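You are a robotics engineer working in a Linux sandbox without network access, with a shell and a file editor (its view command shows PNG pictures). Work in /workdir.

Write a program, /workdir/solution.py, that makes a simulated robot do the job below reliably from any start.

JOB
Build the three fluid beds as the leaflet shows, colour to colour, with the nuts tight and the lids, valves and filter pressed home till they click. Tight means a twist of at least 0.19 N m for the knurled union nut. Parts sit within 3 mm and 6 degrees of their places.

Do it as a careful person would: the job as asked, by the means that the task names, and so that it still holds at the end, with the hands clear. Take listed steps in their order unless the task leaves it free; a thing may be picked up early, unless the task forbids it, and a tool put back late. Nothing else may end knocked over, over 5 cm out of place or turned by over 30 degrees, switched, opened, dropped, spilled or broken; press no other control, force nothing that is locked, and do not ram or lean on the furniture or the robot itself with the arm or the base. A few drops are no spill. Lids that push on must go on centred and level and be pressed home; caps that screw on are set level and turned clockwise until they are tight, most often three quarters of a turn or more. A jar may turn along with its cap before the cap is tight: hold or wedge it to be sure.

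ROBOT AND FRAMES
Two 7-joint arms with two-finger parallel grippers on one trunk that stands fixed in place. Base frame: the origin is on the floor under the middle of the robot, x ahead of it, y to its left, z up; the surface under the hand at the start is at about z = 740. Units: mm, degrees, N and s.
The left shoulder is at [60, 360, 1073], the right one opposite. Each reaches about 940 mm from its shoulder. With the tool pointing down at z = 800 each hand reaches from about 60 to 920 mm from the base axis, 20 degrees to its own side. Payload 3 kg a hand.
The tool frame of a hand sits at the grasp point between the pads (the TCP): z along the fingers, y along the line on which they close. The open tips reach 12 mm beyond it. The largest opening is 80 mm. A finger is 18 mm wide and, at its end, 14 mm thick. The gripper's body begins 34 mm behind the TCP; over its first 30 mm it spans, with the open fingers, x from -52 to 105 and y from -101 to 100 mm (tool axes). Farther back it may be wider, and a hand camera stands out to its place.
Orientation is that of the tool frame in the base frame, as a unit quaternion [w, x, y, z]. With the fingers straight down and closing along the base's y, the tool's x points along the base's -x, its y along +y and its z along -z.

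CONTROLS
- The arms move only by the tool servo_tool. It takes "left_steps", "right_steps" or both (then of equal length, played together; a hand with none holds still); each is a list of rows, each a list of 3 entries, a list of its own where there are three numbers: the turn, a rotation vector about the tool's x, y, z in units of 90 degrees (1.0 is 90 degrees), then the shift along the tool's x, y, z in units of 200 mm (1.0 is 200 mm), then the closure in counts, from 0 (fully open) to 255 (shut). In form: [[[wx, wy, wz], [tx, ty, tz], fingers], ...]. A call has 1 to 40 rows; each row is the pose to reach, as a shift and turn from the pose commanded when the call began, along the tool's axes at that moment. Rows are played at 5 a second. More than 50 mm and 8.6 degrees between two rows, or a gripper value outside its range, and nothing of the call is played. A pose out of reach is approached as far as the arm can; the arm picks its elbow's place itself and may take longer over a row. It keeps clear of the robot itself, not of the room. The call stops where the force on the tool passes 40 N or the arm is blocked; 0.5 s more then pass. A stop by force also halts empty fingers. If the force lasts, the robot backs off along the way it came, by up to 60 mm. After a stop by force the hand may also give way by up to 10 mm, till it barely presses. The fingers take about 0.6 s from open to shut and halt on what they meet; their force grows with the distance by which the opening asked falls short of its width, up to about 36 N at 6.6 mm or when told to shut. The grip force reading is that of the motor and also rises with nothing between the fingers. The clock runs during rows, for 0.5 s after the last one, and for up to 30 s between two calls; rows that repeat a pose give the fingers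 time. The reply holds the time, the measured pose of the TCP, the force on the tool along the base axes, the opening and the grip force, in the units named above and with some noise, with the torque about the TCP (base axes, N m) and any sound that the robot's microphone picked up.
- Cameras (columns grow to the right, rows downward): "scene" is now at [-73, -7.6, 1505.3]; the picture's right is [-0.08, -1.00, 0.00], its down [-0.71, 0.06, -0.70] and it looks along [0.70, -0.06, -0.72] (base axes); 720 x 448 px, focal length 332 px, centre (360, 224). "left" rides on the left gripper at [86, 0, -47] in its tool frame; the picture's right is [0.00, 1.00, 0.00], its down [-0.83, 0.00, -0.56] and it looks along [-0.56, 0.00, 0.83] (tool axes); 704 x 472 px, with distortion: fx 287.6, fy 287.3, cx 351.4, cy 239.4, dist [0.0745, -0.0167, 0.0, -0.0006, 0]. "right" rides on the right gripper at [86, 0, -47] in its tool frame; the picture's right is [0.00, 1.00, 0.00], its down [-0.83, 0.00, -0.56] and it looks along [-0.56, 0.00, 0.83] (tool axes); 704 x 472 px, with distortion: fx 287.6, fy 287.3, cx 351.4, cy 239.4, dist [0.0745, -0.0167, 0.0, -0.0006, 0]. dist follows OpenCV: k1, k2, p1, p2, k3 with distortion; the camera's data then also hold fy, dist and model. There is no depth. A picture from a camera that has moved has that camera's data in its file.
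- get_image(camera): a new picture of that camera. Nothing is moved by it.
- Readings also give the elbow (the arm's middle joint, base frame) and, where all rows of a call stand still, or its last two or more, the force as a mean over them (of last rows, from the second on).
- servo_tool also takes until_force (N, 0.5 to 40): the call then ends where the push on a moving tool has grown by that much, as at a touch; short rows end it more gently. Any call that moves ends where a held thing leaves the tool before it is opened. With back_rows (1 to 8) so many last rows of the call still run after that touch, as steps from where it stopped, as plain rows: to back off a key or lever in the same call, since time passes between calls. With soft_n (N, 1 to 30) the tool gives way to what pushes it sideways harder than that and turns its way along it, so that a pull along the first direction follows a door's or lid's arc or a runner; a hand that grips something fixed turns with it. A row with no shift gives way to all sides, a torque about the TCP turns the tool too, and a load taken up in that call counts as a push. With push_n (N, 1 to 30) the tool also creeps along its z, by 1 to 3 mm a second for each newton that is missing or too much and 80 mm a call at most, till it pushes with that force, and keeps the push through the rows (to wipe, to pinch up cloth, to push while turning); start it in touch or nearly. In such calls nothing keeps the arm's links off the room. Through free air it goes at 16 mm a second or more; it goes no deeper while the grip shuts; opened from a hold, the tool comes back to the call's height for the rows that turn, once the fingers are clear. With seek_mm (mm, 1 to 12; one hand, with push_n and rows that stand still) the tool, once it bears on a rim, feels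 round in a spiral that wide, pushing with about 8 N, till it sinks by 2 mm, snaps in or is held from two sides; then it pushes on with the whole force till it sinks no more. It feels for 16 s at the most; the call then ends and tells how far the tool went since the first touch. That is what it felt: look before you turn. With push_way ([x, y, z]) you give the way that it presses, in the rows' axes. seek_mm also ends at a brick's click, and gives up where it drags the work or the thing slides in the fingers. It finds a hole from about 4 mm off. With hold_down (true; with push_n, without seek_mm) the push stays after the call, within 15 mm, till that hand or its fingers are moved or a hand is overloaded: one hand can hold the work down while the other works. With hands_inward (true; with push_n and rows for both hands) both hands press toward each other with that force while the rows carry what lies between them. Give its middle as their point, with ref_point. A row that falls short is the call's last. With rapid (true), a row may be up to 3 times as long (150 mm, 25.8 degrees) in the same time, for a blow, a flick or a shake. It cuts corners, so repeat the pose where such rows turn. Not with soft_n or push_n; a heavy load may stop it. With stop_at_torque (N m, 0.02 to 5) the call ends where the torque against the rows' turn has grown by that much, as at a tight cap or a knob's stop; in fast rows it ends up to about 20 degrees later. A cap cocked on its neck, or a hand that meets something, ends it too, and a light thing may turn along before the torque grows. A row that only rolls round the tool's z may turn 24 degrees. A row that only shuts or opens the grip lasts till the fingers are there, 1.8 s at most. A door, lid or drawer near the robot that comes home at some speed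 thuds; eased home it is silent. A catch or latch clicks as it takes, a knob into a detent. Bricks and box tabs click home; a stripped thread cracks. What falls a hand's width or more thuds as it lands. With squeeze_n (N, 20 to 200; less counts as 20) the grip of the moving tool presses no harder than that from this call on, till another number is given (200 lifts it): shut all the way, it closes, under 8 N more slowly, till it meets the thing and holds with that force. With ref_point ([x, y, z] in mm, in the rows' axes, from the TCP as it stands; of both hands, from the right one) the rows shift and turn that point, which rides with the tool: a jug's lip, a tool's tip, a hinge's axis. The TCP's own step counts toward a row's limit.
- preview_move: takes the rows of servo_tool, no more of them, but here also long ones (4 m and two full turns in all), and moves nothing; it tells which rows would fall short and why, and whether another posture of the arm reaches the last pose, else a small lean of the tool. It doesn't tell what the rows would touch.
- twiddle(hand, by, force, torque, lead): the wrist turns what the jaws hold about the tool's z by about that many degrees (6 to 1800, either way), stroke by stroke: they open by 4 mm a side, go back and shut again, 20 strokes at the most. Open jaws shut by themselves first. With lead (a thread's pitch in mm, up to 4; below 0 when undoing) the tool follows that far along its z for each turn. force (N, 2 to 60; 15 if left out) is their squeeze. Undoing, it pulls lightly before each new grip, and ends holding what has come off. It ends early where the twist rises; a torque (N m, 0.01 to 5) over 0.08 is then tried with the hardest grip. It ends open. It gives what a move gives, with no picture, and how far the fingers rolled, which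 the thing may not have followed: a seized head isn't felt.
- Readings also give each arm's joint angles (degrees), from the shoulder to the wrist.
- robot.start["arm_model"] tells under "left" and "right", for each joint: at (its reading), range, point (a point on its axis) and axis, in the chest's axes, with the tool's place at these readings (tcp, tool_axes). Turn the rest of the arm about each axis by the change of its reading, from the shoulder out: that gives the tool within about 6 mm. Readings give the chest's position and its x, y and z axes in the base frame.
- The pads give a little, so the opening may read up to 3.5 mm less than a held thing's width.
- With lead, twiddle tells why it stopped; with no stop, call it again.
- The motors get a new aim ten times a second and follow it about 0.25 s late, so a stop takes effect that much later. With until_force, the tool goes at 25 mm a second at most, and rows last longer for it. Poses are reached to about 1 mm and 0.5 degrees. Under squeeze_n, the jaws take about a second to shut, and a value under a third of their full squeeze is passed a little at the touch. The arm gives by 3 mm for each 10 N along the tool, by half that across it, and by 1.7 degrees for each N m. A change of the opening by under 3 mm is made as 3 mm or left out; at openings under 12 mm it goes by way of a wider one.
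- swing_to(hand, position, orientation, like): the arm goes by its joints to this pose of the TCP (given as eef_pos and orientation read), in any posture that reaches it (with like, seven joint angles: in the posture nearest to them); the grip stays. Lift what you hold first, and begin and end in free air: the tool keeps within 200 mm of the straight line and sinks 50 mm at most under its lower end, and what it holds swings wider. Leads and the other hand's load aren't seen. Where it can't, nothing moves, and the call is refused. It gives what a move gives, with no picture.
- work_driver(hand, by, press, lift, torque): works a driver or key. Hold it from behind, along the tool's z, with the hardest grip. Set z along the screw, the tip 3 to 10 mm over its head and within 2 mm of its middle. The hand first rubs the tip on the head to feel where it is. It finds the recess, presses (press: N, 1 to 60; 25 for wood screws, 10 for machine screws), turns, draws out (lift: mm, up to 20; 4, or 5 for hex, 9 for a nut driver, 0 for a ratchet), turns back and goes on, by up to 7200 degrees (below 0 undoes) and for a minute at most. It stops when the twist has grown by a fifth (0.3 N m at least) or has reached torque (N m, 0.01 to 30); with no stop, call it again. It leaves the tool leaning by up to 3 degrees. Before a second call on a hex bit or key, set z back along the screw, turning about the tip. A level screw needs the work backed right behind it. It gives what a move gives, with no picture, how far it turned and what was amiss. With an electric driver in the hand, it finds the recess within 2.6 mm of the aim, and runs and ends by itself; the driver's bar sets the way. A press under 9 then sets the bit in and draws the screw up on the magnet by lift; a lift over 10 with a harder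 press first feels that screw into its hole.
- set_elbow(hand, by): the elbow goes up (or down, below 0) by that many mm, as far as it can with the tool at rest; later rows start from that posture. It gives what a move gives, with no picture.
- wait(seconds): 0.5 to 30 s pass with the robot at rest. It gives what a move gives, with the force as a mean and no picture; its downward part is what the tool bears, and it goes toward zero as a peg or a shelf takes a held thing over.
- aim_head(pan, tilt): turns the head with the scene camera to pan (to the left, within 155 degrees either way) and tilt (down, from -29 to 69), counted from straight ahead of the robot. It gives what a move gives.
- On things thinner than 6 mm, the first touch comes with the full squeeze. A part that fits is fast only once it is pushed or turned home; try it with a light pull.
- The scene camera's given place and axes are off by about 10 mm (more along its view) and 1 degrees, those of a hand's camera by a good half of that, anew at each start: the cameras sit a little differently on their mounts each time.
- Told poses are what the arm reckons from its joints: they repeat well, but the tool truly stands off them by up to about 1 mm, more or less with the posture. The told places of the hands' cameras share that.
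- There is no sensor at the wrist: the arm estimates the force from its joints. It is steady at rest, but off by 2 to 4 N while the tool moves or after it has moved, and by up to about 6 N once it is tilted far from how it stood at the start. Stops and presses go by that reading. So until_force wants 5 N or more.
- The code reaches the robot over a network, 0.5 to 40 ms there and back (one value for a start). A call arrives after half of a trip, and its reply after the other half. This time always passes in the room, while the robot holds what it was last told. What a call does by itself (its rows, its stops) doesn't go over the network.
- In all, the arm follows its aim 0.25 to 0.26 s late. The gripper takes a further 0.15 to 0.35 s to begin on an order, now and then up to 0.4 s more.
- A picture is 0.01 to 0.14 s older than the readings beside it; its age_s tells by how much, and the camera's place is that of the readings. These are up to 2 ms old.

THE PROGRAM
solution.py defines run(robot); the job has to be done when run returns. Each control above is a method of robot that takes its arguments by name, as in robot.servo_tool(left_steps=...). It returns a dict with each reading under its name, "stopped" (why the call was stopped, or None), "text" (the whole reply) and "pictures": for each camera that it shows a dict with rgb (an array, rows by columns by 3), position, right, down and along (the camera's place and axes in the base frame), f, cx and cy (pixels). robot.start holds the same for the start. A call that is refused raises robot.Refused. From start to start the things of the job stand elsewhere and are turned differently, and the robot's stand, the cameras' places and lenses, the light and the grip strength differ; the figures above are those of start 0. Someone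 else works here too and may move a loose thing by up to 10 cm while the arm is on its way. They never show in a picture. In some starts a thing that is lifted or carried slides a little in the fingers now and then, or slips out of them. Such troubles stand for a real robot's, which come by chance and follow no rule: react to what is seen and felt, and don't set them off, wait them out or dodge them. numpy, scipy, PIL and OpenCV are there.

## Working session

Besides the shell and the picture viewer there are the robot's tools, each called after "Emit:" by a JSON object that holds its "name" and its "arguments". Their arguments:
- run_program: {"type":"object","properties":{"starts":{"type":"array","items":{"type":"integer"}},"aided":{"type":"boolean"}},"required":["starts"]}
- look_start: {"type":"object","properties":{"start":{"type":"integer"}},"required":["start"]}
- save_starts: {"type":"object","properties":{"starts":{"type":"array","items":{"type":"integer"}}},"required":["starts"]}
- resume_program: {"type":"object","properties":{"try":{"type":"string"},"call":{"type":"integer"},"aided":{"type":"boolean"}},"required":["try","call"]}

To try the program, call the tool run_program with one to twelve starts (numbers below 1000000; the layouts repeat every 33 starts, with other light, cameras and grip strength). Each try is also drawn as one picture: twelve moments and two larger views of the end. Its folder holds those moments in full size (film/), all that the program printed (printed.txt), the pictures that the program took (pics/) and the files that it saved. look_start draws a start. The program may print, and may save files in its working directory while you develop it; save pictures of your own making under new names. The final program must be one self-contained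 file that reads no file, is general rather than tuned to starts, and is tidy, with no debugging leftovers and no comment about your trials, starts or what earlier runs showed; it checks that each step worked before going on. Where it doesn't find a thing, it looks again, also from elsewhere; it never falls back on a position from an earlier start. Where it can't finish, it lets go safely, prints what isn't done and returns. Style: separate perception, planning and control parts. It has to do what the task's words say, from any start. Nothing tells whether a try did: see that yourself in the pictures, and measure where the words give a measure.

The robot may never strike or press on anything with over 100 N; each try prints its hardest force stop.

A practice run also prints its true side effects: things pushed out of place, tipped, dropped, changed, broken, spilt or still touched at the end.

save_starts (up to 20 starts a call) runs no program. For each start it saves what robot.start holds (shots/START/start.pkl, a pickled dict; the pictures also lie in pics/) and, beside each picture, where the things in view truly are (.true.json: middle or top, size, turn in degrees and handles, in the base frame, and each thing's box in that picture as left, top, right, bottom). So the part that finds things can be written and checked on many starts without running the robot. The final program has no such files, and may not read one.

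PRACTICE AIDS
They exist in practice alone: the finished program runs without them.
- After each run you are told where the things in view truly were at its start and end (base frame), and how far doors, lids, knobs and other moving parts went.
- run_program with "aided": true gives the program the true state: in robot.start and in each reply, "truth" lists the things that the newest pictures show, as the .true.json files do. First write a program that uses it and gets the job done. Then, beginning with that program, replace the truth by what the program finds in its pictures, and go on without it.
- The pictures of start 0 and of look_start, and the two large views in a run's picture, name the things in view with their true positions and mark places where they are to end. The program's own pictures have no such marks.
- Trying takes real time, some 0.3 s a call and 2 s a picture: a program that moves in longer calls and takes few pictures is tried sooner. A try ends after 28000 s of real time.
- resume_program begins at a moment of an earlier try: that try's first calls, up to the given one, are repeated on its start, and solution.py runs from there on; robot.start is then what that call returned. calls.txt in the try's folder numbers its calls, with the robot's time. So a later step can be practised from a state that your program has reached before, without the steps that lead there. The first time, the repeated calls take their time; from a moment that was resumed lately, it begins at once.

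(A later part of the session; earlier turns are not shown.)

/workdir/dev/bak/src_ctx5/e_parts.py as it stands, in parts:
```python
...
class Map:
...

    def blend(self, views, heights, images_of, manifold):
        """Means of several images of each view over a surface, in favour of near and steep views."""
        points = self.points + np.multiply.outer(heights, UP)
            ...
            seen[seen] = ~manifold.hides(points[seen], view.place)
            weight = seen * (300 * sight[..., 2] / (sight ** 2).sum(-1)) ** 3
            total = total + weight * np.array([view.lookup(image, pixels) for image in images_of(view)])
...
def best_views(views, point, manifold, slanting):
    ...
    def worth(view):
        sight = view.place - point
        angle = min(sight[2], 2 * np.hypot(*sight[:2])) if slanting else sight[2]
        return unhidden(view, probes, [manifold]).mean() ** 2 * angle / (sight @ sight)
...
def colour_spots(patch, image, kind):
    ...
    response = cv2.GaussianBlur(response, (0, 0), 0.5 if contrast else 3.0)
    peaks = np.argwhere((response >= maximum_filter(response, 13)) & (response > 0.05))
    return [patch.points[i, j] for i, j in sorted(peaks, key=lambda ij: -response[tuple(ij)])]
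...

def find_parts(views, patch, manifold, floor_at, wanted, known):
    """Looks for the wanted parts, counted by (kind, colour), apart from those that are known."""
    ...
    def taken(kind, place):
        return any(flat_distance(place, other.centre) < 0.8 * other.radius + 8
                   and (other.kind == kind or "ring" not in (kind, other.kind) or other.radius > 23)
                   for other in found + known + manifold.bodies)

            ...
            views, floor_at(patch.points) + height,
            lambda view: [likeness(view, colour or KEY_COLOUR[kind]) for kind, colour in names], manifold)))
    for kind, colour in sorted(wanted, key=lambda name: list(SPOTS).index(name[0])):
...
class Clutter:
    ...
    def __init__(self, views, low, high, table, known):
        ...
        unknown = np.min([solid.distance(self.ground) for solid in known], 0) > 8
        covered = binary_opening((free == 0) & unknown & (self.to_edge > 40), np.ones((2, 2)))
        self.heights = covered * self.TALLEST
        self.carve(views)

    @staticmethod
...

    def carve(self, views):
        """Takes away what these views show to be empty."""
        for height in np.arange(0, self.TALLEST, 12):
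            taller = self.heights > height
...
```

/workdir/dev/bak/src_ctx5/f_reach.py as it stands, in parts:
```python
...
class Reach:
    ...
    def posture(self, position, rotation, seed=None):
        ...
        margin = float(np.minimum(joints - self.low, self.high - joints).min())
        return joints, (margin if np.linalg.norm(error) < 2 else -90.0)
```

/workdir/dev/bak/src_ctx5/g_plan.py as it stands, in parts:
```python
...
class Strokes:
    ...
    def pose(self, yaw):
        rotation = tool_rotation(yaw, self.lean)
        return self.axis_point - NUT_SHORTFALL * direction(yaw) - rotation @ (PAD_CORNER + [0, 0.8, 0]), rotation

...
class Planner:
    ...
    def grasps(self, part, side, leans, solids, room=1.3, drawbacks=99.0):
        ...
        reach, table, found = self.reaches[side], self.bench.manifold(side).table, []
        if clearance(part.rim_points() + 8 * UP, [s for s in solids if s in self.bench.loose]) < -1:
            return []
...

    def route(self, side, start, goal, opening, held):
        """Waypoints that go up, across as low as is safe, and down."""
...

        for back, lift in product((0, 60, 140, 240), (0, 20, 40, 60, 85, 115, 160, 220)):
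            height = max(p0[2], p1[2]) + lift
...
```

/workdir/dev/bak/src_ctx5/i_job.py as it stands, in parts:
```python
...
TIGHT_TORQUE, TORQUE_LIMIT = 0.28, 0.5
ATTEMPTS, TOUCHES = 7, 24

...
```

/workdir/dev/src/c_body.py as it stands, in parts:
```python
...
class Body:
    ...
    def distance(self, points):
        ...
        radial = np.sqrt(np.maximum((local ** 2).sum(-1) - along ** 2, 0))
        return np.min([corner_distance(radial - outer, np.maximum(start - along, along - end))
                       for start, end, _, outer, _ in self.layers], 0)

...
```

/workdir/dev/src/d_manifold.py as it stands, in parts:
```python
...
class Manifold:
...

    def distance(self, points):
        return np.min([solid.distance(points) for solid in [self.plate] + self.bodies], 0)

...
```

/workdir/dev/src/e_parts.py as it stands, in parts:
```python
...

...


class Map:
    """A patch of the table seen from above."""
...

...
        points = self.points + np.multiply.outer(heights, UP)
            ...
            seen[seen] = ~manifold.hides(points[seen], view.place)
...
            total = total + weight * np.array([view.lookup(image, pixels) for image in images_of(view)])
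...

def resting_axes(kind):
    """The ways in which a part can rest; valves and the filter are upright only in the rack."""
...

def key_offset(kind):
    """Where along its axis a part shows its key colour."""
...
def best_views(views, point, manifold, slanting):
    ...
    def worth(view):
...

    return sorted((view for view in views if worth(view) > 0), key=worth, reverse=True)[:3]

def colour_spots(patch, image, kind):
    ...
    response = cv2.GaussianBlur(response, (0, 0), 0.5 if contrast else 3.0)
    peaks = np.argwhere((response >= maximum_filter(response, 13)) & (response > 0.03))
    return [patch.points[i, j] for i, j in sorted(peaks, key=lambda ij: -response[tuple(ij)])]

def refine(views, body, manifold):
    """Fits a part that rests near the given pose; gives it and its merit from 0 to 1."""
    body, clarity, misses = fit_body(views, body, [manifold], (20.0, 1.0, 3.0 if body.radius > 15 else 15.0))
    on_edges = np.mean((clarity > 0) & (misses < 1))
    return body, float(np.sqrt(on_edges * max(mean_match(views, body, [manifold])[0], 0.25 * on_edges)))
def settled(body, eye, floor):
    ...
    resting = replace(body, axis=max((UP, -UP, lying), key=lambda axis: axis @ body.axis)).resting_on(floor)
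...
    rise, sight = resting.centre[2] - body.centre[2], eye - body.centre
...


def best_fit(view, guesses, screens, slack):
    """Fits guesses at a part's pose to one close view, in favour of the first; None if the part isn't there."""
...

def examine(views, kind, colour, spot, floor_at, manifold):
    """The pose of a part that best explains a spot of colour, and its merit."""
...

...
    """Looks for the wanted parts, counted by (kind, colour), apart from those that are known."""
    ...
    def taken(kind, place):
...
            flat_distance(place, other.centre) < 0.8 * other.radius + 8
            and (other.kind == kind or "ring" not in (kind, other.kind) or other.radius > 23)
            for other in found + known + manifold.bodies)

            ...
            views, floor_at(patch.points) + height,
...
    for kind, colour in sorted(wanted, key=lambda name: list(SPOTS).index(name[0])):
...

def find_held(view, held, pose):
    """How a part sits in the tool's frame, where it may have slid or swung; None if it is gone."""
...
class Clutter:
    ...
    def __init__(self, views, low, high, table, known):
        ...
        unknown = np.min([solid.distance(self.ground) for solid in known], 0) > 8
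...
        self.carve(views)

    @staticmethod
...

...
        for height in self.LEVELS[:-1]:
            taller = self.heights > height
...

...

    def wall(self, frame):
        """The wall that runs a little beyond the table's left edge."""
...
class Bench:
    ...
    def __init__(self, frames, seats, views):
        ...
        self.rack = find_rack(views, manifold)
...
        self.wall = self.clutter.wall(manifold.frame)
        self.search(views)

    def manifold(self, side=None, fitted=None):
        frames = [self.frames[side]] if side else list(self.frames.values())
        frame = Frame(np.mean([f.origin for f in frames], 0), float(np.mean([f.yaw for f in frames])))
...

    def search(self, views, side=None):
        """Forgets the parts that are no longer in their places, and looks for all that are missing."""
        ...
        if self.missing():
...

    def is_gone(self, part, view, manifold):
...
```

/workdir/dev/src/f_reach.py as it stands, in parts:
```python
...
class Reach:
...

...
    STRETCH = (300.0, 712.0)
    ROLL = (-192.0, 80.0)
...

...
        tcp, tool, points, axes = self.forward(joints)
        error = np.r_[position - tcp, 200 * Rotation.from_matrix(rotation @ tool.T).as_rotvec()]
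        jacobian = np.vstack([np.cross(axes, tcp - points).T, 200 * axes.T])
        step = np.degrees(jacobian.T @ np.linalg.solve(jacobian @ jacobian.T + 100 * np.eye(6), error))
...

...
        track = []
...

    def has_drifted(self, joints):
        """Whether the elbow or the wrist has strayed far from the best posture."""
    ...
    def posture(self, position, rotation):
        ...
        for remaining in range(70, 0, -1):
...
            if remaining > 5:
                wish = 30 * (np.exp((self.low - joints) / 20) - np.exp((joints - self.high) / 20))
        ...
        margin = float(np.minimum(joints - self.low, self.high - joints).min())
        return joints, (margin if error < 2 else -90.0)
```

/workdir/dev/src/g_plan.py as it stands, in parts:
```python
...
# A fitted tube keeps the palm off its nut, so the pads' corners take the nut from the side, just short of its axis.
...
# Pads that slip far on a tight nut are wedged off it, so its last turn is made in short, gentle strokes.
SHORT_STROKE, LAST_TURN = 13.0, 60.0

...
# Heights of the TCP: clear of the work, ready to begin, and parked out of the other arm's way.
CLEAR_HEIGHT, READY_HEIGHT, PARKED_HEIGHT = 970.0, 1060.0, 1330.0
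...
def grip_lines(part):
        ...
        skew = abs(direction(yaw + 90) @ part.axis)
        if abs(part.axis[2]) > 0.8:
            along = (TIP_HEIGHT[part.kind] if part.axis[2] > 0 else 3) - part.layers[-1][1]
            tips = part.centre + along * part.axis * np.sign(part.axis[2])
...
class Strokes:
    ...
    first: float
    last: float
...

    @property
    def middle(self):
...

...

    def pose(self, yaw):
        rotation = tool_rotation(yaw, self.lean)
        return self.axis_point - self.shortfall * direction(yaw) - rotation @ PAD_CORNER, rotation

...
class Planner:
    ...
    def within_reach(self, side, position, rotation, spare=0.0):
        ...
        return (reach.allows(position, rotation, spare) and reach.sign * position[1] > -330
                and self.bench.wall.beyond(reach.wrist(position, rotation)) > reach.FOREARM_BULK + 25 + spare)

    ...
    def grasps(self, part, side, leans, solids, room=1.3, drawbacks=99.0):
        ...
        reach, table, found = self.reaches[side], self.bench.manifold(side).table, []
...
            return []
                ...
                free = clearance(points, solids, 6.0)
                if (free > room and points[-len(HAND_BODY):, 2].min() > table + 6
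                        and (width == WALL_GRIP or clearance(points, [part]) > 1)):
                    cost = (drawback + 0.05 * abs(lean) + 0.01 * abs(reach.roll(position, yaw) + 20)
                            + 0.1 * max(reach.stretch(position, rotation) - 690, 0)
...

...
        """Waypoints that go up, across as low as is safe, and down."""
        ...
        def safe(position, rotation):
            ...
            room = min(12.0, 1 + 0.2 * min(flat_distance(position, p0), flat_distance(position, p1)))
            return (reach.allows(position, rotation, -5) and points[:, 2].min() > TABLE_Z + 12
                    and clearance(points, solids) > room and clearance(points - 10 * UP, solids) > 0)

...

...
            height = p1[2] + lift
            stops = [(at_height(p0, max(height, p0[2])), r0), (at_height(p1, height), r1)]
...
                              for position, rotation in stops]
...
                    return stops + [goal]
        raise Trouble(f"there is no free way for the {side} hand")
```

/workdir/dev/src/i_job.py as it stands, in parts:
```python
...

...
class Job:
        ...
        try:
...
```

View /tmp/m.png

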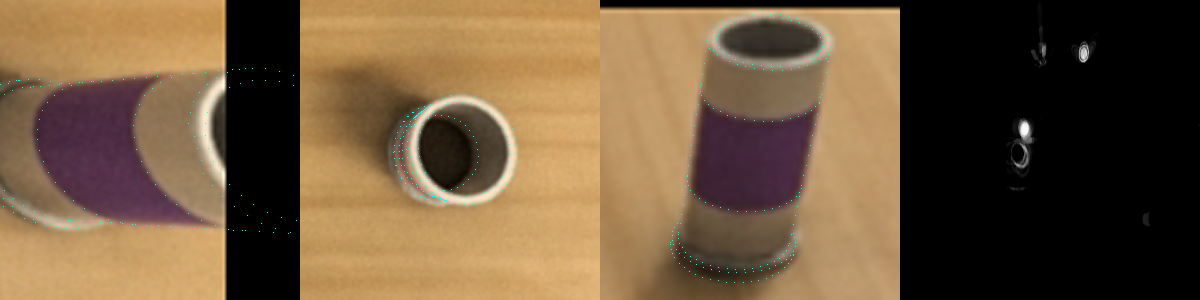

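```bash
cd /workdir/dev; python - <<'E'
from ed import edit
edit('e_parts.py',
('''    def blend(self, views, heights, images_of, manifold):
        """Means of several images of each view over a surface, in favour of near and steep views."""''',
'''    def blend(self, views, heights, images_of, manifold, slanting=False):
        """Means of several images of each view over a surface, in favour of the views with the best vantage."""'''),
('weight = seen * (300 * sight[..., 2] / (sight ** 2).sum(-1)) ** 3','weight = seen * vantage(sight, slanting) ** 3'),
('class Map:','''def vantage(sight, slanting):
    """How well a camera sees along this line: the nearer and steeper the better, but a tube's band needs a slant."""
    height = sight[..., 2]
    return 300 * (np.minimum(height, 2 * np.hypot(sight[..., 0], sight[..., 1])) if slanting else height) / (sight ** 2).sum(-1)


class Map:'''),
(('        sight = view.place - point\n        angle =','    return sorted((view for view'),'        return unhidden(view, probes, [manifold]).mean() ** 2 * vantage(view.place - point, slanting)\n\n'),
('for kind, colour in names], manifold)))','for kind, colour in names], manifold,\n            slanting=names[0][0] == "tube")))'),
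('def find_parts(views, patch, manifold, floor_at, wanted, known):','def find_parts(views, patch, manifold, clutter, floor_at, wanted, known):'),
('''        return any(flat_distance(place, other.centre) < 0.8 * other.radius + 8
                   and (other.kind == kind or "ring" not in (kind, other.kind) or other.radius > 23)
                   for other in found + known + manifold.bodies)''','''        return clutter.surrounds(place) or any(
            flat_distance(place, other.centre) < 0.8 * other.radius + 8
            and (other.kind == kind or "ring" not in (kind, other.kind) or other.radius > 23)
            for other in found + known + manifold.bodies)'''),
('(response > 0.05)','(response > 0.03)'),
('''        covered = binary_opening((free == 0) & unknown & (self.to_edge > 40), np.ones((2, 2)))
        self.heights = covered * self.LEVELS[-1]
        self.carve(views)
''','''        self.heights = ((free == 0) & unknown & (self.to_edge > 40)) * self.LEVELS[-1]
        self.carve(views)
'''),
('''    def carve(self, views):
        """Takes away what these views show to be empty."""
''','''    def carve(self, views, parts=()):
        """Takes away what these views show to be empty, and what has turned out to be these parts."""
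        for part in parts:
            self.heights[part.distance(self.ground) < 8] = 0
        self.heights *= binary_opening(self.heights > 0, np.ones((2, 2)))
'''),
('''    def wall(self, frame):''','''    def surrounds(self, place):
        """Whether a place lies on something large, as the leaflet's pictures of the parts do."""
        return np.mean(self.heights[self.patch.index(circle(place, 45, 24)[0])] > 0) > 0.6

    def wall(self, frame):'''),
('''        self.search(views)
        self.clutter = Clutter(views, self.low, self.high, manifold.table, self.blocks() + self.loose)
        self.wall = self.clutter.wall(manifold.frame)
''','''        self.clutter = Clutter(views, self.low, self.high, manifold.table, self.blocks())
        self.wall = self.clutter.wall(manifold.frame)
        self.search(views)
'''),
('''            self.loose += find_parts(views, Map(self.low, self.high, 3.0), manifold,
                                     lambda points: self.floor_at(points, side), self.missing(), self.loose)
''','''            self.loose += find_parts(views, Map(self.low, self.high, 3.0), manifold, self.clutter,
                                     partial(self.floor_at, side=side), self.missing(), self.loose)
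            self.clutter.carve([], self.loose)
'''),
(('    rise, sight = resting.centre[2] - body.centre[2], eye - body.centre','def best_fit'),'''    if angle_between(resting.axis, body.axis) > 8:
        resting = body.resting_on(floor)
    rise, sight = resting.centre[2] - body.centre[2], eye - body.centre
    return replace(resting, centre=body.centre + sight * rise / sight[2]) if -2.5 < rise < 6 else body


'''))

edit('f_reach.py',
('    WRIST_BEHIND, WRIST_ASIDE, WRIST_BULK = 207.0, 88.0, 140.0\n','    WRIST_BEHIND, WRIST_ASIDE, FOREARM_BULK = 207.0, 88.0, 150.0\n'),
('    def has_drifted(self','''    def _step(self, joints, position, rotation):
        """The least motion of the joints toward a pose, the Jacobian, and how far off the pose is."""
        tcp, tool, points, axes = self.forward(joints)
        error = np.r_[position - tcp, 200 * Rotation.from_matrix(rotation @ tool.T).as_rotvec()]
        jacobian = np.vstack([np.cross(axes, tcp - points).T, 200 * axes.T])
        step = np.degrees(jacobian.T @ np.linalg.solve(jacobian @ jacobian.T + 100 * np.eye(6), error))
        return step, jacobian, np.linalg.norm(error)

    def forearm_track(self, joints, poses):
        """Where the forearm's two ends pass while the arm follows these poses."""
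        track = []
        for pose in poses:
            joints = joints + self._step(joints, *pose)[0]
            track.append(self.forward(joints)[2][[3, 5]])
        return np.array(track)

    def has_drifted(self'''),
(('            tcp, tool, points, axes = self.forward(joints)\n            error','            if remaining > 5'),'            step, jacobian, error = self._step(joints, position, rotation)\n'),
('np.linalg.norm(error) < 2 else','error < 2 else'))

edit('g_plan.py',
('> reach.WRIST_BULK + spare)','> reach.FOREARM_BULK + 25 + spare)'),
('''        if clearance(part.rim_points() + 8 * UP, [s for s in solids if s in self.bench.loose]) < -1:''',
'''        higher = [other for other in solids if other in self.bench.loose and other.centre[2] > part.centre[2]]
        if clearance(part.rim_points() + 8 * UP, higher) < -1:'''),
('    def route(self, side, start, goal, opening, held):','    def route(self, side, joints, start, goal, opening, held):'),
('return (self.within_reach(side, position, rotation, -5) and points','return (reach.allows(position, rotation, -5) and points'),
(('        for back, lift in product((0, 60, 140, 240)','        raise Trouble(f"there is no free way'),'''        def along(stops):
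            return [pose for a, b in zip(stops, stops[1:]) for pose in reach.between(a, b, 15, 8)]

        for detour, lift in product(DETOURS, (0, 20, 40, 60, 85, 115, 150, 200, 260)):
            height = p1[2] + lift
            stops = [(at_height(p0, max(height, p0[2])), r0), (at_height(p1, height), r1)]
            if any(detour):
                stops[1:1] = [(np.minimum(position, at_height(np.maximum(p0, p1)[:2] - detour, np.inf)), rotation)
                              for position, rotation in stops]
            if all(safe(*pose) for pose in along(stops)):
                to_wall = self.bench.wall.beyond(reach.forearm_track(joints, along([start, *stops, goal]))).min(1)
                if to_wall.min() > min(reach.FOREARM_BULK, to_wall[0] - 1):
                    return stops + [goal]
'''),
('# Heights of the TCP:','''# Ways round the leaflet and the wall: how far back and how far to the right.
DETOURS = [(0, 0), (60, 0), (0, 80), (140, 0), (80, 160), (240, 0), (200, 260)]
# Heights of the TCP:'''),
('PAD_CORNER, NUT_SHORTFALL, NUT_GRIP_HEIGHT = np.array([-9.0, 0.8, 12.0]), 4.0, 28.0','PAD_CORNER, NUT_GRIP_HEIGHT = np.array([-9.0, 0.8, 12.0]), 28.0'),
('so its last turn is made in short strokes.','so its last turn is made in short, gentle strokes.'),
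('''    last: float

''','''    last: float
    shortfall: float = 4.0
    squeeze: float = 200.0

'''),
(('    def ends(self, turn_left):','    def pose(self, yaw)'),'''    def next(self, turn_left):
        """The stroke for a nut that has this far to go."""
        span = self.first - self.last
        if turn_left > LAST_TURN + SHORT_STROKE:
            return replace(self, last=self.first - min(turn_left - LAST_TURN, span))
        half = min(SHORT_STROKE, span - 3) / 2
        return replace(self, first=self.middle + half, last=self.middle - half, shortfall=1.5, squeeze=29.0)

'''),
('NUT_SHORTFALL * direction','self.shortfall * direction'))

edit('i_job.py',
('ATTEMPTS, TOUCHES = 7, 24','ATTEMPTS, TOUCHES = 10, 24'),
(('        stopped = arm.follow(self.planner.route','    def look_down('),'''        try:
            arm.travel(self.planner.route(arm.side, arm.joints, arm.pose, (position, rotation), arm.width, self.held),
                       pace=25.0 if self.held else 35.0, rest=1)
        except Trouble as trouble:
            if "left the tool" not in str(trouble):
                self.planner.shun(arm.side, position, rotation)
                self.draw_back(arm)
            raise

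'''),
(('                first, last = plan.ends(','                if is_tight(torques) or'),'''                stroke = plan.next(0 if TORQUE_LIMIT in torques[-3:] else 360 * slack / NUT_PITCH)
                first, last = stroke.first, stroke.last
                arm.jaws(66, then=stroke.arc(yaw, first, drift))
                error = stroke.pose(first)[0] - arm.position
                if np.linalg.norm(error) > 2:
                    arm.shift(0.7 * error)
                drift += error if np.linalg.norm(error) > 2 else 0.3 * error
                arm.shut(stroke.squeeze)
                arc = stroke.arc(first, last, drift, sink=0.5 + NUT_PITCH * (first - last) / 360)
                torques.append(arm.twist(arc, plan.axis_point, TORQUE_LIMIT))
                yaw = first + wrap(tool_yaw(arm.rotation) - first)
                nut.centre = nut.centre - min(NUT_PITCH * (first - yaw) / 360, slack) * UP
'''))
E
cat > t_survey.py <<'E'
from load import *
S=source()
for run in sys.argv[1:]:
    V,B,T=survey_of(S,run); t=time.time(); B=S.Bench(B.frames,B.seats,V); t=time.time()-t
    err=[(min([np.linalg.norm(p.centre-x['centre']) for x in T if x['name']==NAME[p.kind]],default=99),p) for p in B.loose]
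    print(run,'%.0fs'%t,'missing',dict(B.missing()),'clutter cells',(B.clutter.heights>0).sum(),[(str(p),round(e)) for e,p in err if e>2.5 and not(p.kind in('lid','valve','filter') and e>30)])
E
python t_survey.py 026_start{0,1,2,3,4,5,8}; sed -i 's/P.route(g.side,(/route(P,g.side,(/; s/P.route(g.side,o,/route(P,g.side,o,/' t_plan.py; sed -i 's/^def reach(P,part,g):/def route(P,s,a,*k): return P.route(s,RE[s].posture(*a)[0],a,*k)\ndef reach(P,part,g):/' t_plan.py;  python t_plan.py 026_start{0,4,8}
```

```text
026_start0 12s missing {} clutter cells 3631 [('valve', 3)]
026_start1 11s missing {} clutter cells 4263 []
026_start2 10s missing {} clutter cells 3497 [('purple lid', 3)]
026_start3 10s missing {} clutter cells 3625 []
026_start4 11s missing {} clutter cells 3372 []
026_start5 11s missing {} clutter cells 3539 [('green tube', 3), ('nut', 3), ('valve', 4), ('ring', 3)]
026_start8 11s missing {} clutter cells 3615 []
026_start0 36 [disc 771,404 l l-15 w45] dl dl dl rl rl blk [valve 537,57 l l10 w17] rl hem [valve 653,137 l l0 w36] tr tr tr nr nr nr Nl38:32 Nr50:11 Nr38:32 lr ll [lid 854,59 l l30 w47] ll vl vl [valve 869,-254 r l20 w36] vr [filter 578,32 l l0 w55] fl
026_start4 20 [disc 873,453 l l20 w45] dl dl dl rl rl rl [tube 826,-117 r l20 w40] tr tr tr nr nr nr Nr50:38 Nr50:11 Nr38:32 ll [lid 895,324 l l30 w47] ll ll [valve 698,376 l l0 w17] vl [valve 768,-143 r l30 w17] vr vr [filter 760,-327 r l0 w26] fr
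026_start8 23 [disc 743,435 l l-15 w45] dl dl dl rl rl rl tr tr [tube 408,-365 r l-15 w40] tr nl(y-198) nr nr Nr50:38 Nl50:11 Nl50:40 ll ll ll [valve 720,204 l l0 w17] vl [valve 690,18 l l0 w14] vl [valve 592,-249 r l0 w17] vr [filter 794,-146 r l10 w55] fr
```

```bash
cd /workdir/dev; python - <<'E'
from ed import edit
edit('g_plan.py',
(('# Ways round the leaflet and the wall','# Heights of the TCP:'),''),
(('    def route(self',None),'''    def hazard(self, side, points):
        """How bad it would be if a part fell at these places: on other things, into a socket or off the table."""
        bench, patch = self.bench, Map(self.bench.low, self.bench.high, 10.0)
        ground = patch.points + (bench.manifold(side).table + 5) * UP
        x, y, _ = np.moveaxis(bench.frames[side].from_base(ground), -1, 0)
        hazard = (3 * ramp(np.min([solid.distance(ground) for solid in self.solids(side)], 0), 40, 20)
                  + 12 * ramp(np.min([np.hypot(x, y - socket) for socket in SOCKET_Y], 0), 70, 40)
                  + 4 * ramp(bench.clutter.to_edge[bench.clutter.patch.index(ground)], 180, 80))
        return hazard[patch.index(points)]

    def courses(self, side, start, goal, laden):
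        """Ways across the table, the best first: straight, or by a corner at which the hand turns."""
        (p0, r0), (p1, r1) = start, goal
        if laden:
            p0, p1 = (at_height(end, min(p0[2], p1[2])) for end in (p0, p1))
        middle = (p0 + p1) / 2
        corners = Map(np.minimum(p0, p1) - 180, np.maximum(p0, p1) + 200, 45.0).points.reshape(-1, 3)
        corners = np.vstack([middle, corners + middle[2] * UP])
        ends, shares = np.array([p0, p1])[:, None], np.linspace(0.02, 0.98, 25)[:, None, None, None]
        hazard = self.hazard(side, ends + shares * (corners - ends)).mean(0) if laden else 0
        cost = (np.linalg.norm(corners - ends, axis=2) * (1 + hazard)).sum(0)
        cost[0] -= 60
        for index in np.argsort(cost)[:90]:
            yield [(p0, r0)] + ([(corners[index], r0), (corners[index], r1)] if index else []) + [(p1, r1)]

    def raised(self, side, poses, cloud):
        """The poses, lifted as far as things in the way of these points of the tool demand, or None."""
        solids, reach, heights, lift = self.solids(side), self.reaches[side], [], 0
        for position, rotation in poses:
            room = min(12.0, 1 + 0.2 * min(flat_distance(position, poses[end][0]) for end in (0, -1)))
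            points = cloud @ rotation.T + position
            lift = max(lift - 16, TABLE_Z + 14 - points[:, 2].min(), 0)
            while clearance(points + lift * UP, solids) < room or clearance(points + (lift - 10) * UP, solids) <= 0:
                lift += 8
                if lift > 200:
                    return None
            heights.append(position[2] + lift)
        apart = np.abs(np.subtract.outer(range(len(poses)), range(len(poses))))
        heights = (heights - 14 * np.maximum(apart - 1, 0)).max(1)
        poses = [(at_height(position, z), rotation) for (position, rotation), z in zip(poses, heights)]
        return poses if all(reach.allows(*pose, -5) for pose in poses) else None

    def route(self, side, joints, start, goal, opening, held):
        """Waypoints to a pose that keep the hand clear of all things and the forearm clear of the wall."""
        reach = self.reaches[side]
        cloud = np.vstack([hand_points(round(opening))] + ([held.rim_points()] if held else []))
        for stops in self.courses(side, start, goal, held is not None):
            poses = [pose for leg in zip(stops, stops[1:]) for pose in reach.between(*leg, 12 if held else 17, 3.9)]
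            if all(reach.allows(*pose, -40) for pose in poses) and (poses := self.raised(side, stops[:1] + poses, cloud)):
                waypoints = poses[:-1:2] + [poses[-1], goal]
                to_wall = self.bench.wall.beyond(reach.forearm_track(joints, [start] + waypoints)).min(1)
                if to_wall.min() > min(reach.FOREARM_BULK, to_wall[0] - 1):
                    return waypoints
        raise Trouble(f"there is no free way for the {side} hand")
'''),
('''                if (free > room and points[-len(HAND_BODY):, 2].min() > table + 6
                        and (width == WALL_GRIP or clearance(points, [part]) > 1)):
''','''                if (free > room and points[-len(HAND_BODY):, 2].min() > table + 6
                        and part.distance(points, hollow=part.kind == "ring").min() > 1):
'''),
('        if abs(part.axis[2]) > 0.8:\n','        if abs(part.axis[2]) > 0.8 or part.kind == "ring":\n'))
edit('c_body.py',
('''    def distance(self, points):
        """Signed distance of points to the part, with its bore taken as filled."""''','''    def distance(self, points, hollow=False):
        """Signed distance of points to the part; its bore counts as filled unless it is taken as hollow."""'''),
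('''        return np.min([corner_distance(radial - outer, np.maximum(start - along, along - end))
                       for start, end, _, outer, _ in self.layers], 0)''','''        return np.min([corner_distance(np.maximum(radial - outer, inner - radial) if hollow else radial - outer,
                                       np.maximum(start - along, along - end))
                       for start, end, inner, outer, _ in self.layers], 0)'''))
edit('i_job.py',('pace=25.0 if self.held else 35.0, rest=1)','pace=40.0, rest=1)'))
E
sed -i "s/+'\*'\*(len(r)>3)/+str(len(r))/" t_plan.py; python t_plan.py 026_start{0,2,4,8}; sed -n '/^class Manifold/,/^def /p' src/d_manifold.py | head -50
```

```text
026_start0 41 [disc 771,404 l l-15 w45] dl8 dl13 dl15 rl11 rl17 blk [valve 537,57 l l10 w17] rl18 hem [valve 653,137 l l0 w36] tr25 tr17 tr16 nr24 nr27 nr16 Nl38:32 Nr50:11 Nr38:32 lr11 ll21 [lid 854,59 l l30 w47] ll13 vl16 vl24 [valve 869,-254 r l20 w36] vr14 [filter 578,32 l l0 w55] fl31
026_start2 24 dl17 dl18 dl21 rl17 rr29(y308) rl24 tr32 [tube 877,-245 r l20 w40] tr23 tr11 nr25 nr26 nr17 Nr50:38 Nr50:11 Nr38:33 ll9 [lid 815,250 l l10 w47] ll12 ll31 [valve 742,269 l l0 w17] vl15 [valve 732,-188 r l0 w17] vr14 [valve 856,-317 r l10 w17] vr14 [filter 490,-212 r l0 w26] fr15
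026_start4 23 [disc 873,453 l l20 w45] dl7 dl17 dl23 rl18 rl24 rl9 [tube 826,-117 r l20 w40] tr15 tr27 tr13 nr17 nr21 nr21 Nr50:38 Nr50:11 Nr38:32 ll6 [lid 895,324 l l30 w47] ll11 ll20 [valve 698,376 l l0 w17] vl15 [valve 768,-143 r l30 w17] vr16 vr26 [filter 760,-327 r l0 w26] fr15
026_start8 29 [disc 743,435 l l-15 w45] dl10 dl13 dl20 rl25 rl22 rl24 tr10 tr27 [tube 408,-365 r l-15 w40] tr11 nl23(y-198) nr17 nr14 Nr50:38 Nl50:11 Nl50:40 ll9 ll23 ll15 [valve 720,204 l l0 w17] vl14 [valve 690,18 l l0 w14] vl14 [valve 592,-249 r l0 w17] vr14 [filter 794,-146 r l10 w55] fr15
class Manifold:
    """The plate with its sockets and whatever has been fitted, as one arm reckons its place."""

    def __init__(self, frame, fitted=()):
        self.frame = frame
        self.plate = Block(frame, PLATE_X, PLATE_Y)
        self.table = frame.origin[2] - PLATE_HEIGHT
        sockets = [Body("socket", np.array([0, y, SOCKET_HEIGHT])) for y in SOCKET_Y]
        self.bodies = [replace(body, centre=frame.to_base(body.centre)) for body in sockets + list(fitted)
                       if body.kind not in ("disc", "ring")]

    def distance(self, points):
        return np.min([solid.distance(points) for solid in [self.plate] + self.bodies], 0)

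    def hides(self, points, eye):
        below = self.frame.origin[2] - points[..., 2:]
        rise = (eye - points) * below / np.maximum(eye[2] - points[..., 2:], below + 1e-3)
        hidden = (below[..., 0] > 0.5) & (np.minimum(self.plate.beyond(points + rise),
                                                     self.plate.beyond(points + rise / 2)) < 1)
        for body in self.bodies:
            near = unit(points - eye) @ unit(body.centre - eye) > np.cos(45 / np.linalg.norm(body.centre - eye))
            hidden[near] |= body.hides(points[near], eye)
        return hidden

    def outline(self, eye):
        curves = [circle(centre, radius, 20) for centre, radius in HOLES] + [plate_border()]
        for y in SOCKET_Y:
            curves += [circle(np.array([0, y, 0]), COLLAR_RADIUS, 40)]
            curves += [circle(np.array([0, y, SOCKET_HEIGHT]), r, 40) for r in SHAPES["socket"][0][2:4]]
        points = self.frame.to_base(np.vstack([c[0] for c in curves]))
        tangents = np.vstack([c[1] for c in curves]) @ turn(UP, self.frame.yaw).T
        shown = ~self.hides(points, eye)
        return points[shown], tangents[shown]


def calibrate(views, holes, frame):
```

```bash
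cd /workdir/dev; python - <<'E'
from ed import edit
edit('e_parts.py',
(('def resting_axes(kind):','def key_offset'),'''def resting_ways(kind, propped):
    """The axes and heights over the floor at which a part can rest, freely or propped on other things."""
    round_part = kind in ("disc", "ring")
    if propped:
        slopes = (75, 55, 30, 0) + (() if round_part else (-30, -55, -75))
        axes = [direction(azimuth, slope) for slope in slopes for azimuth in range(0, 360, 60 if abs(slope) > 60 else 30)]
        return list(product([UP, -UP][:2 - round_part] + axes, (0, 9, 18)))
    lying = [direction(azimuth, LYING_SLOPE.get(kind, 0.0)) for azimuth in range(0, 360, 20)]
    in_rack = [(UP, -STUB_LENGTH)] if kind in ("valve", "filter") else []
    return [(axis, 0) for axis in ([UP] if round_part else [UP, -UP] + lying)] + in_rack


'''),
('''def refine(views, body, manifold):
    """Fits a part that rests near the given pose; gives it and its merit from 0 to 1."""
    body, clarity, misses = fit_body(views, body, [manifold], (20.0, 1.0, 3.0 if body.radius > 15 else 15.0))
''','''def refine(views, body, manifold):
    """Fits a part that rests near the given pose; gives it and its merit from 0 to 1."""
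    body, clarity, misses = fit_body(views, body, [manifold], (20.0, 1.0, 3.0 if body.tilt < 5 else 15.0))
'''),
(('def examine(','def find_held'),'''def examine(views, kind, colour, spot, floor_at, manifold, propped):
    """The pose of a part that best explains a spot of colour, and its merit."""
    views = best_views(views, at_height(spot, floor_at(spot) + 8), manifold, slanting=kind == "tube")
    if not views:
        return None, 0.0
    steps = np.linspace(-1, 1, 15) * (28 if kind == "tube" or propped else 14)
    shifts = grid_points(steps, steps, [0])
    guesses = []
    for floor, (axis, height) in product(set(floor_at(spot + shifts)), resting_ways(kind, propped)):
        body = Body(kind, spot - key_offset(kind) * axis, axis, colour).resting_on(floor + height)
        match = mean_match(views, body, [manifold], shifts) * (floor_at(body.centre + shifts) <= floor + 30 * propped)
        guesses.append((match.max(), replace(body, centre=body.centre + shifts[match.argmax()])))
    fits = [refine(views, body, manifold) for _, body in sorted(guesses, key=lambda guess: -guess[0])[:2 + 6 * propped]]
    best = max(fits, key=lambda fit: fit[1])
    return refine(views, best[0], manifold) if propped else best


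def find_parts(views, patch, manifold, clutter, floor_at, wanted, known, propped):
    """Looks for the wanted parts, counted by (kind, colour), apart from those that are known."""
    found = []

    def taken(kind, place):
        others = found + known + manifold.bodies
        if propped:
            return clutter.surrounds(place) or any(flat_distance(place, other.centre) < 9 for other in others
                                                   if other.kind in (kind, "socket"))
        return clutter.surrounds(place) or any(
            flat_distance(place, other.centre) < 0.8 * other.radius + 8 for other in others
            if other.kind == kind or "ring" not in (kind, other.kind) or other.radius > 23)

    maps = {}
    for height in {SPOTS[kind][0] for kind, _ in wanted}:
        names = [(kind, colour) for kind, colour in wanted if SPOTS[kind][0] == height]
        maps.update(zip(names, patch.blend(
            views, floor_at(patch.points) + height,
            lambda view: [likeness(view, colour or KEY_COLOUR[kind]) for kind, colour in names], manifold,
            slanting=names[0][0] == "tube")))
    for kind, colour in sorted(wanted, key=lambda name: list(SPOTS).index(name[0])):
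        count, fair = wanted[kind, colour], []
        spots = [spot for spot in colour_spots(patch, maps[kind, colour], kind) if not taken(kind, spot)]
        for spot in spots[:count + (3 if propped else 8)]:
            body, merit = examine(views, kind, colour, spot, floor_at, manifold, propped)
            if (merit > FAIR_MERIT and not taken(kind, body.centre)
                    and all(flat_distance(body.centre, other.centre) > 12 for other, _ in fair)):
                fair.append((body, merit))
            if sum(merit > SURE_MERIT for _, merit in fair) >= count:
                break
        found += [body for body, _ in sorted(fair, key=lambda fit: -fit[1])[:count]]
    return found


'''),
('def search(self, views, side=None):','def search(self, views, side=None, propped=False):'),
('self.missing(), self.loose)\n','self.missing(), self.loose, propped)\n'))
edit('i_job.py',
(('    def find_missing(self','    # ---------------------------------------------------------------- picking'),'''    def find_missing(self, near=None):
        """Looks for parts that aren't accounted for: round one place first, then all over the table."""
        bench = self.bench
        if near is not None and bench.missing():
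            self.look_round(self.arm.side, [(near, 0, -20), (near, -70, 12), (near, 35, 12)])
            self.find_in_seats(near)
        for (shift, yaw), side in product(((-40, -50), (20, -140)), sorted(self.arms, key=self.arm.side.__ne__)):
            self.look_round(side, [(bench.frames[side].to_base([x + shift, y, 0]), yaw, -10)
                                   for x, y in SURVEY_SPOTS[side]])
        if bench.missing():
            raise Trouble("can't find: " + ", ".join(f"{colour} {kind}".strip() for kind, colour in bench.missing()))

    def look_round(self, side, looks):
        """Takes these looks (place, yaw, lean) for as long as a part is missing."""
        bench, views = self.bench, []
        for place, yaw, lean in looks:
            if bench.missing():
                with suppress(Trouble):
                    self.use(side).jaws(80)
                    views.append(self.look_down(side, at_height(place, TABLE_Z), 260, yaw * self.arm.reach.sign, lean))
                    if len(views) > 1:
                        bench.search(views[-4:], side)
        if views:
            bench.search(views, side, propped=True)

    def find_in_seats(self, near):
        """Takes a missing part as fitted if it has fallen into a seat of its own near this place."""
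        bench = self.bench
        for seat in bench.open_seats():
            place = bench.frames[self.arm.side].to_base(seat.centre)
            if (seat.kind, seat.colour) in bench.missing() and flat_distance(place, near) < 70:
                with suppress(Trouble):
                    self.check(seat)

'''),
(('    def fit(self, seat):','    def inspect('),'''    def fit(self, seat):
        if seat in self.bench.open_seats():
            self.fetch(seat)
            self.insert(seat)
            self.check(seat)

'''),
('''    def check(self, body):
        """Makes sure that a part sits right and, if it is a push fit, has been pressed home."""
''','''    def check(self, seat):
        """Counts a seat as filled if its part sits right and, if it is a push fit, has been pressed home."""
        body = replace(seat, centre=seat.centre + NUT_TRAVEL * UP * (seat.kind == "nut"))
        self.bench.fitted.append(body)
'''),
('''        self.held = centred(part.held_by(*arm.pose))
''','''        self.held, arm.clicked = centred(part.held_by(*arm.pose)), False
'''))
E
cat x_nonuts.py; cat > x_drop.py <<'E'

# practice only: lets go of carried parts by chance, to try the recovery
_rng=np.random.default_rng()
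_go=Job.go
def _go2(self,p,R):
    arm=self.arm
    if self.held and _rng.random()<0.5:
        w=self.planner.route(arm.side,arm.joints,arm.pose,(p,R),arm.width,self.held); k=_rng.integers(1,len(w)+1)
        poses=[(arm.aim,arm.aim_rotation)]
        for x in w[:k+2]: poses+=arm.reach.between(poses[-1],x,40,8)
        poses=poses[1:]
        if len(poses)>12: arm.follow(poses[:-12],pace=45); poses=poses[-12:]
        arm._play([(*q,0 if i<len(poses)-3 else min(80,arm.width+22)) for i,q in enumerate(poses)])
        arm.shift(0*UP,rest=3); arm.shift(12*UP); arm.jaws(0)
        _L('DROP',_show(self.held.carried(*arm.pose)),k,len(w)); _D.tries=0
        raise Trouble('test drop: the held thing left the tool')
    _go(self,p,R)
Job.go=_go2
def _persist(self,step,*a):
    _D.tries=0
    while _D.tries<4:
        try:
            place=self.arm.position; self.use(self.arm.side); self.empty_hand(); self.find_missing(place); step(*a); _ckpt(self); return
        except Trouble as t: _D.tries+=4 if "can't find" in str(t) else 1; why=t
    _L('WRITEOFF',why); b=self.bench
    if a:
        s=a[0]; ks=list(HEIGHTS)
        b.seats=[x for x in b.seats if not (x is s or (ks.index(s.kind)<3 and flat_distance(x.centre,s.centre)<1 and ks.index(x.kind)>ks.index(s.kind)))]
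    for k in list(b.missing()): b.seats.remove([x for x in b.open_seats() if (x.kind,x.colour)==k][-1])
Job.persist=_persist
E
cat x_nonuts.py >> x_drop.py; python t_survey.py 026_start{0,1}; ./build.sh dbg CAP=60 MAXT=200 EXTRA=x_drop.py
```

```text
Job.slack_nuts=lambda j:[]
026_start0 13s missing {} clutter cells 3631 [('valve', 3)]
026_start1 12s missing {} clutter cells 4263 []
2319 lines
```

```bash
cd /workdir; ls; ls dev dev/src runs | head -100; wc -l dev/src/*.py; cat dev/build.sh; cat dev/src/x_drop.py 2>/dev/null || cat dev/x_drop.py
```

```text
dev
lst.py
pics
runs
shots
solution.py
start0
dev:
__pycache__
ba0.py
bak
base0.py
build.sh
cam0.py
ed.py
kin0.py
lint.py
load.py
meas.py
mont.py
order.txt
par2.pkl
src
summ.sh
survey_run.py
t_bench.py
t_check.py
t_det.py
t_dims.py
t_elbow.py
t_held.py
t_meas.py
t_nut.py
t_plan.py
t_pres.py
t_resid.py
t_show.py
t_survey.py
x_drop.py
x_nonuts.py
x_ring.py
x_seek.py

dev/src:
a_head.py
b2_colour.py
b_view.py
c_body.py
d_manifold.py
e_parts.py
f_reach.py
g_plan.py
h_arm.py
i_job.py
zz_debug.py

runs:
002_start0
003_start0
004_start2
005_start2
006_start2
007_start2
008_start2
009_start2
010_start2
011_start2
012_start0
012_start1
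013_start10
013_start3
013_start4
013_start5
013_start6
013_start7
013_start8
013_start9
014_start6
015_start6
016_start6
017_start6
018_start6
019_start6
020_start6
021_start0
021_start1
021_start2
021_start3
021_start4
021_start5
021_start7
021_start8
022_start2
023_start2
024_start2
025_start2
026_start0
026_start1
026_start2
026_start3
026_start4
026_start5
026_start8
   146 dev/src/a_head.py
    52 dev/src/b2_colour.py
   121 dev/src/b_view.py
   133 dev/src/c_body.py
   180 dev/src/d_manifold.py
   402 dev/src/e_parts.py
   113 dev/src/f_reach.py
   422 dev/src/g_plan.py
   141 dev/src/h_arm.py
   448 dev/src/i_job.py
   114 dev/src/zz_debug.py
  2272 total
#!/bin/bash
# build.sh -> final solution.py ; build.sh dbg [RESUME=abs.pkl] [UNTIL=kind] [CAP=minutes] [MAXT=troubles] [PEEK=strokes] [EXTRA=file] -> with logging
cd /workdir/dev
python - "$@" <<'PY'
import sys
a=sys.argv[1:]
s='\n\n\n'.join(open(f'src/{f}.py').read().strip('\n') for f in open('order.txt').read().split())+'\n'
if a:
    o=dict(RESUME=None,UNTIL=None,CAP=50,MAXT=8,PEEK=0,EXTRA=None)
    for x in a[1:]:
        k,v=x.split('='); assert k in o; o[k]=int(v) if v.isdigit() else v
    s+='\n'+''.join(f'_{k}={v!r}\n' for k,v in o.items())+open('src/zz_debug.py').read()
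    if o['EXTRA']: s+=open(o['EXTRA']).read()
compile(s,'solution.py','exec'); open('/workdir/solution.py','w').write(s); print(s.count('\n'),'lines')
PY

# practice only: lets go of carried parts by chance, to try the recovery
_rng=np.random.default_rng()
_go=Job.go
def _go2(self,p,R):
    arm=self.arm
    if self.held and _rng.random()<0.5:
        w=self.planner.route(arm.side,arm.joints,arm.pose,(p,R),arm.width,self.held); k=_rng.integers(1,len(w)+1)
        poses=[(arm.aim,arm.aim_rotation)]
        for x in w[:k+2]: poses+=arm.reach.between(poses[-1],x,40,8)
        poses=poses[1:]
        if len(poses)>12: arm.follow(poses[:-12],pace=45); poses=poses[-12:]
        arm._play([(*q,0 if i<len(poses)-3 else min(80,arm.width+22)) for i,q in enumerate(poses)])
        arm.shift(0*UP,rest=3); arm.shift(12*UP); arm.jaws(0)
        _L('DROP',_show(self.held.carried(*arm.pose)),k,len(w)); _D.tries=0
        raise Trouble('test drop: the held thing left the tool')
    _go(self,p,R)
Job.go=_go2
def _persist(self,step,*a):
    _D.tries=0
    while _D.tries<4:
        try:
            place=self.arm.position; self.use(self.arm.side); self.empty_hand(); self.find_missing(place); step(*a); _ckpt(self); return
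        except Trouble as t: _D.tries+=4 if "can't find" in str(t) else 1; why=t
    _L('WRITEOFF',why); b=self.bench
    if a:
        s=a[0]; ks=list(HEIGHTS)
        b.seats=[x for x in b.seats if not (x is s or (ks.index(s.kind)<3 and flat_distance(x.centre,s.centre)<1 and ks.index(x.kind)>ks.index(s.kind)))]
    for k in list(b.missing()): b.seats.remove([x for x in b.open_seats() if (x.kind,x.colour)==k][-1])
Job.persist=_persist
Job.slack_nuts=lambda j:[]
```

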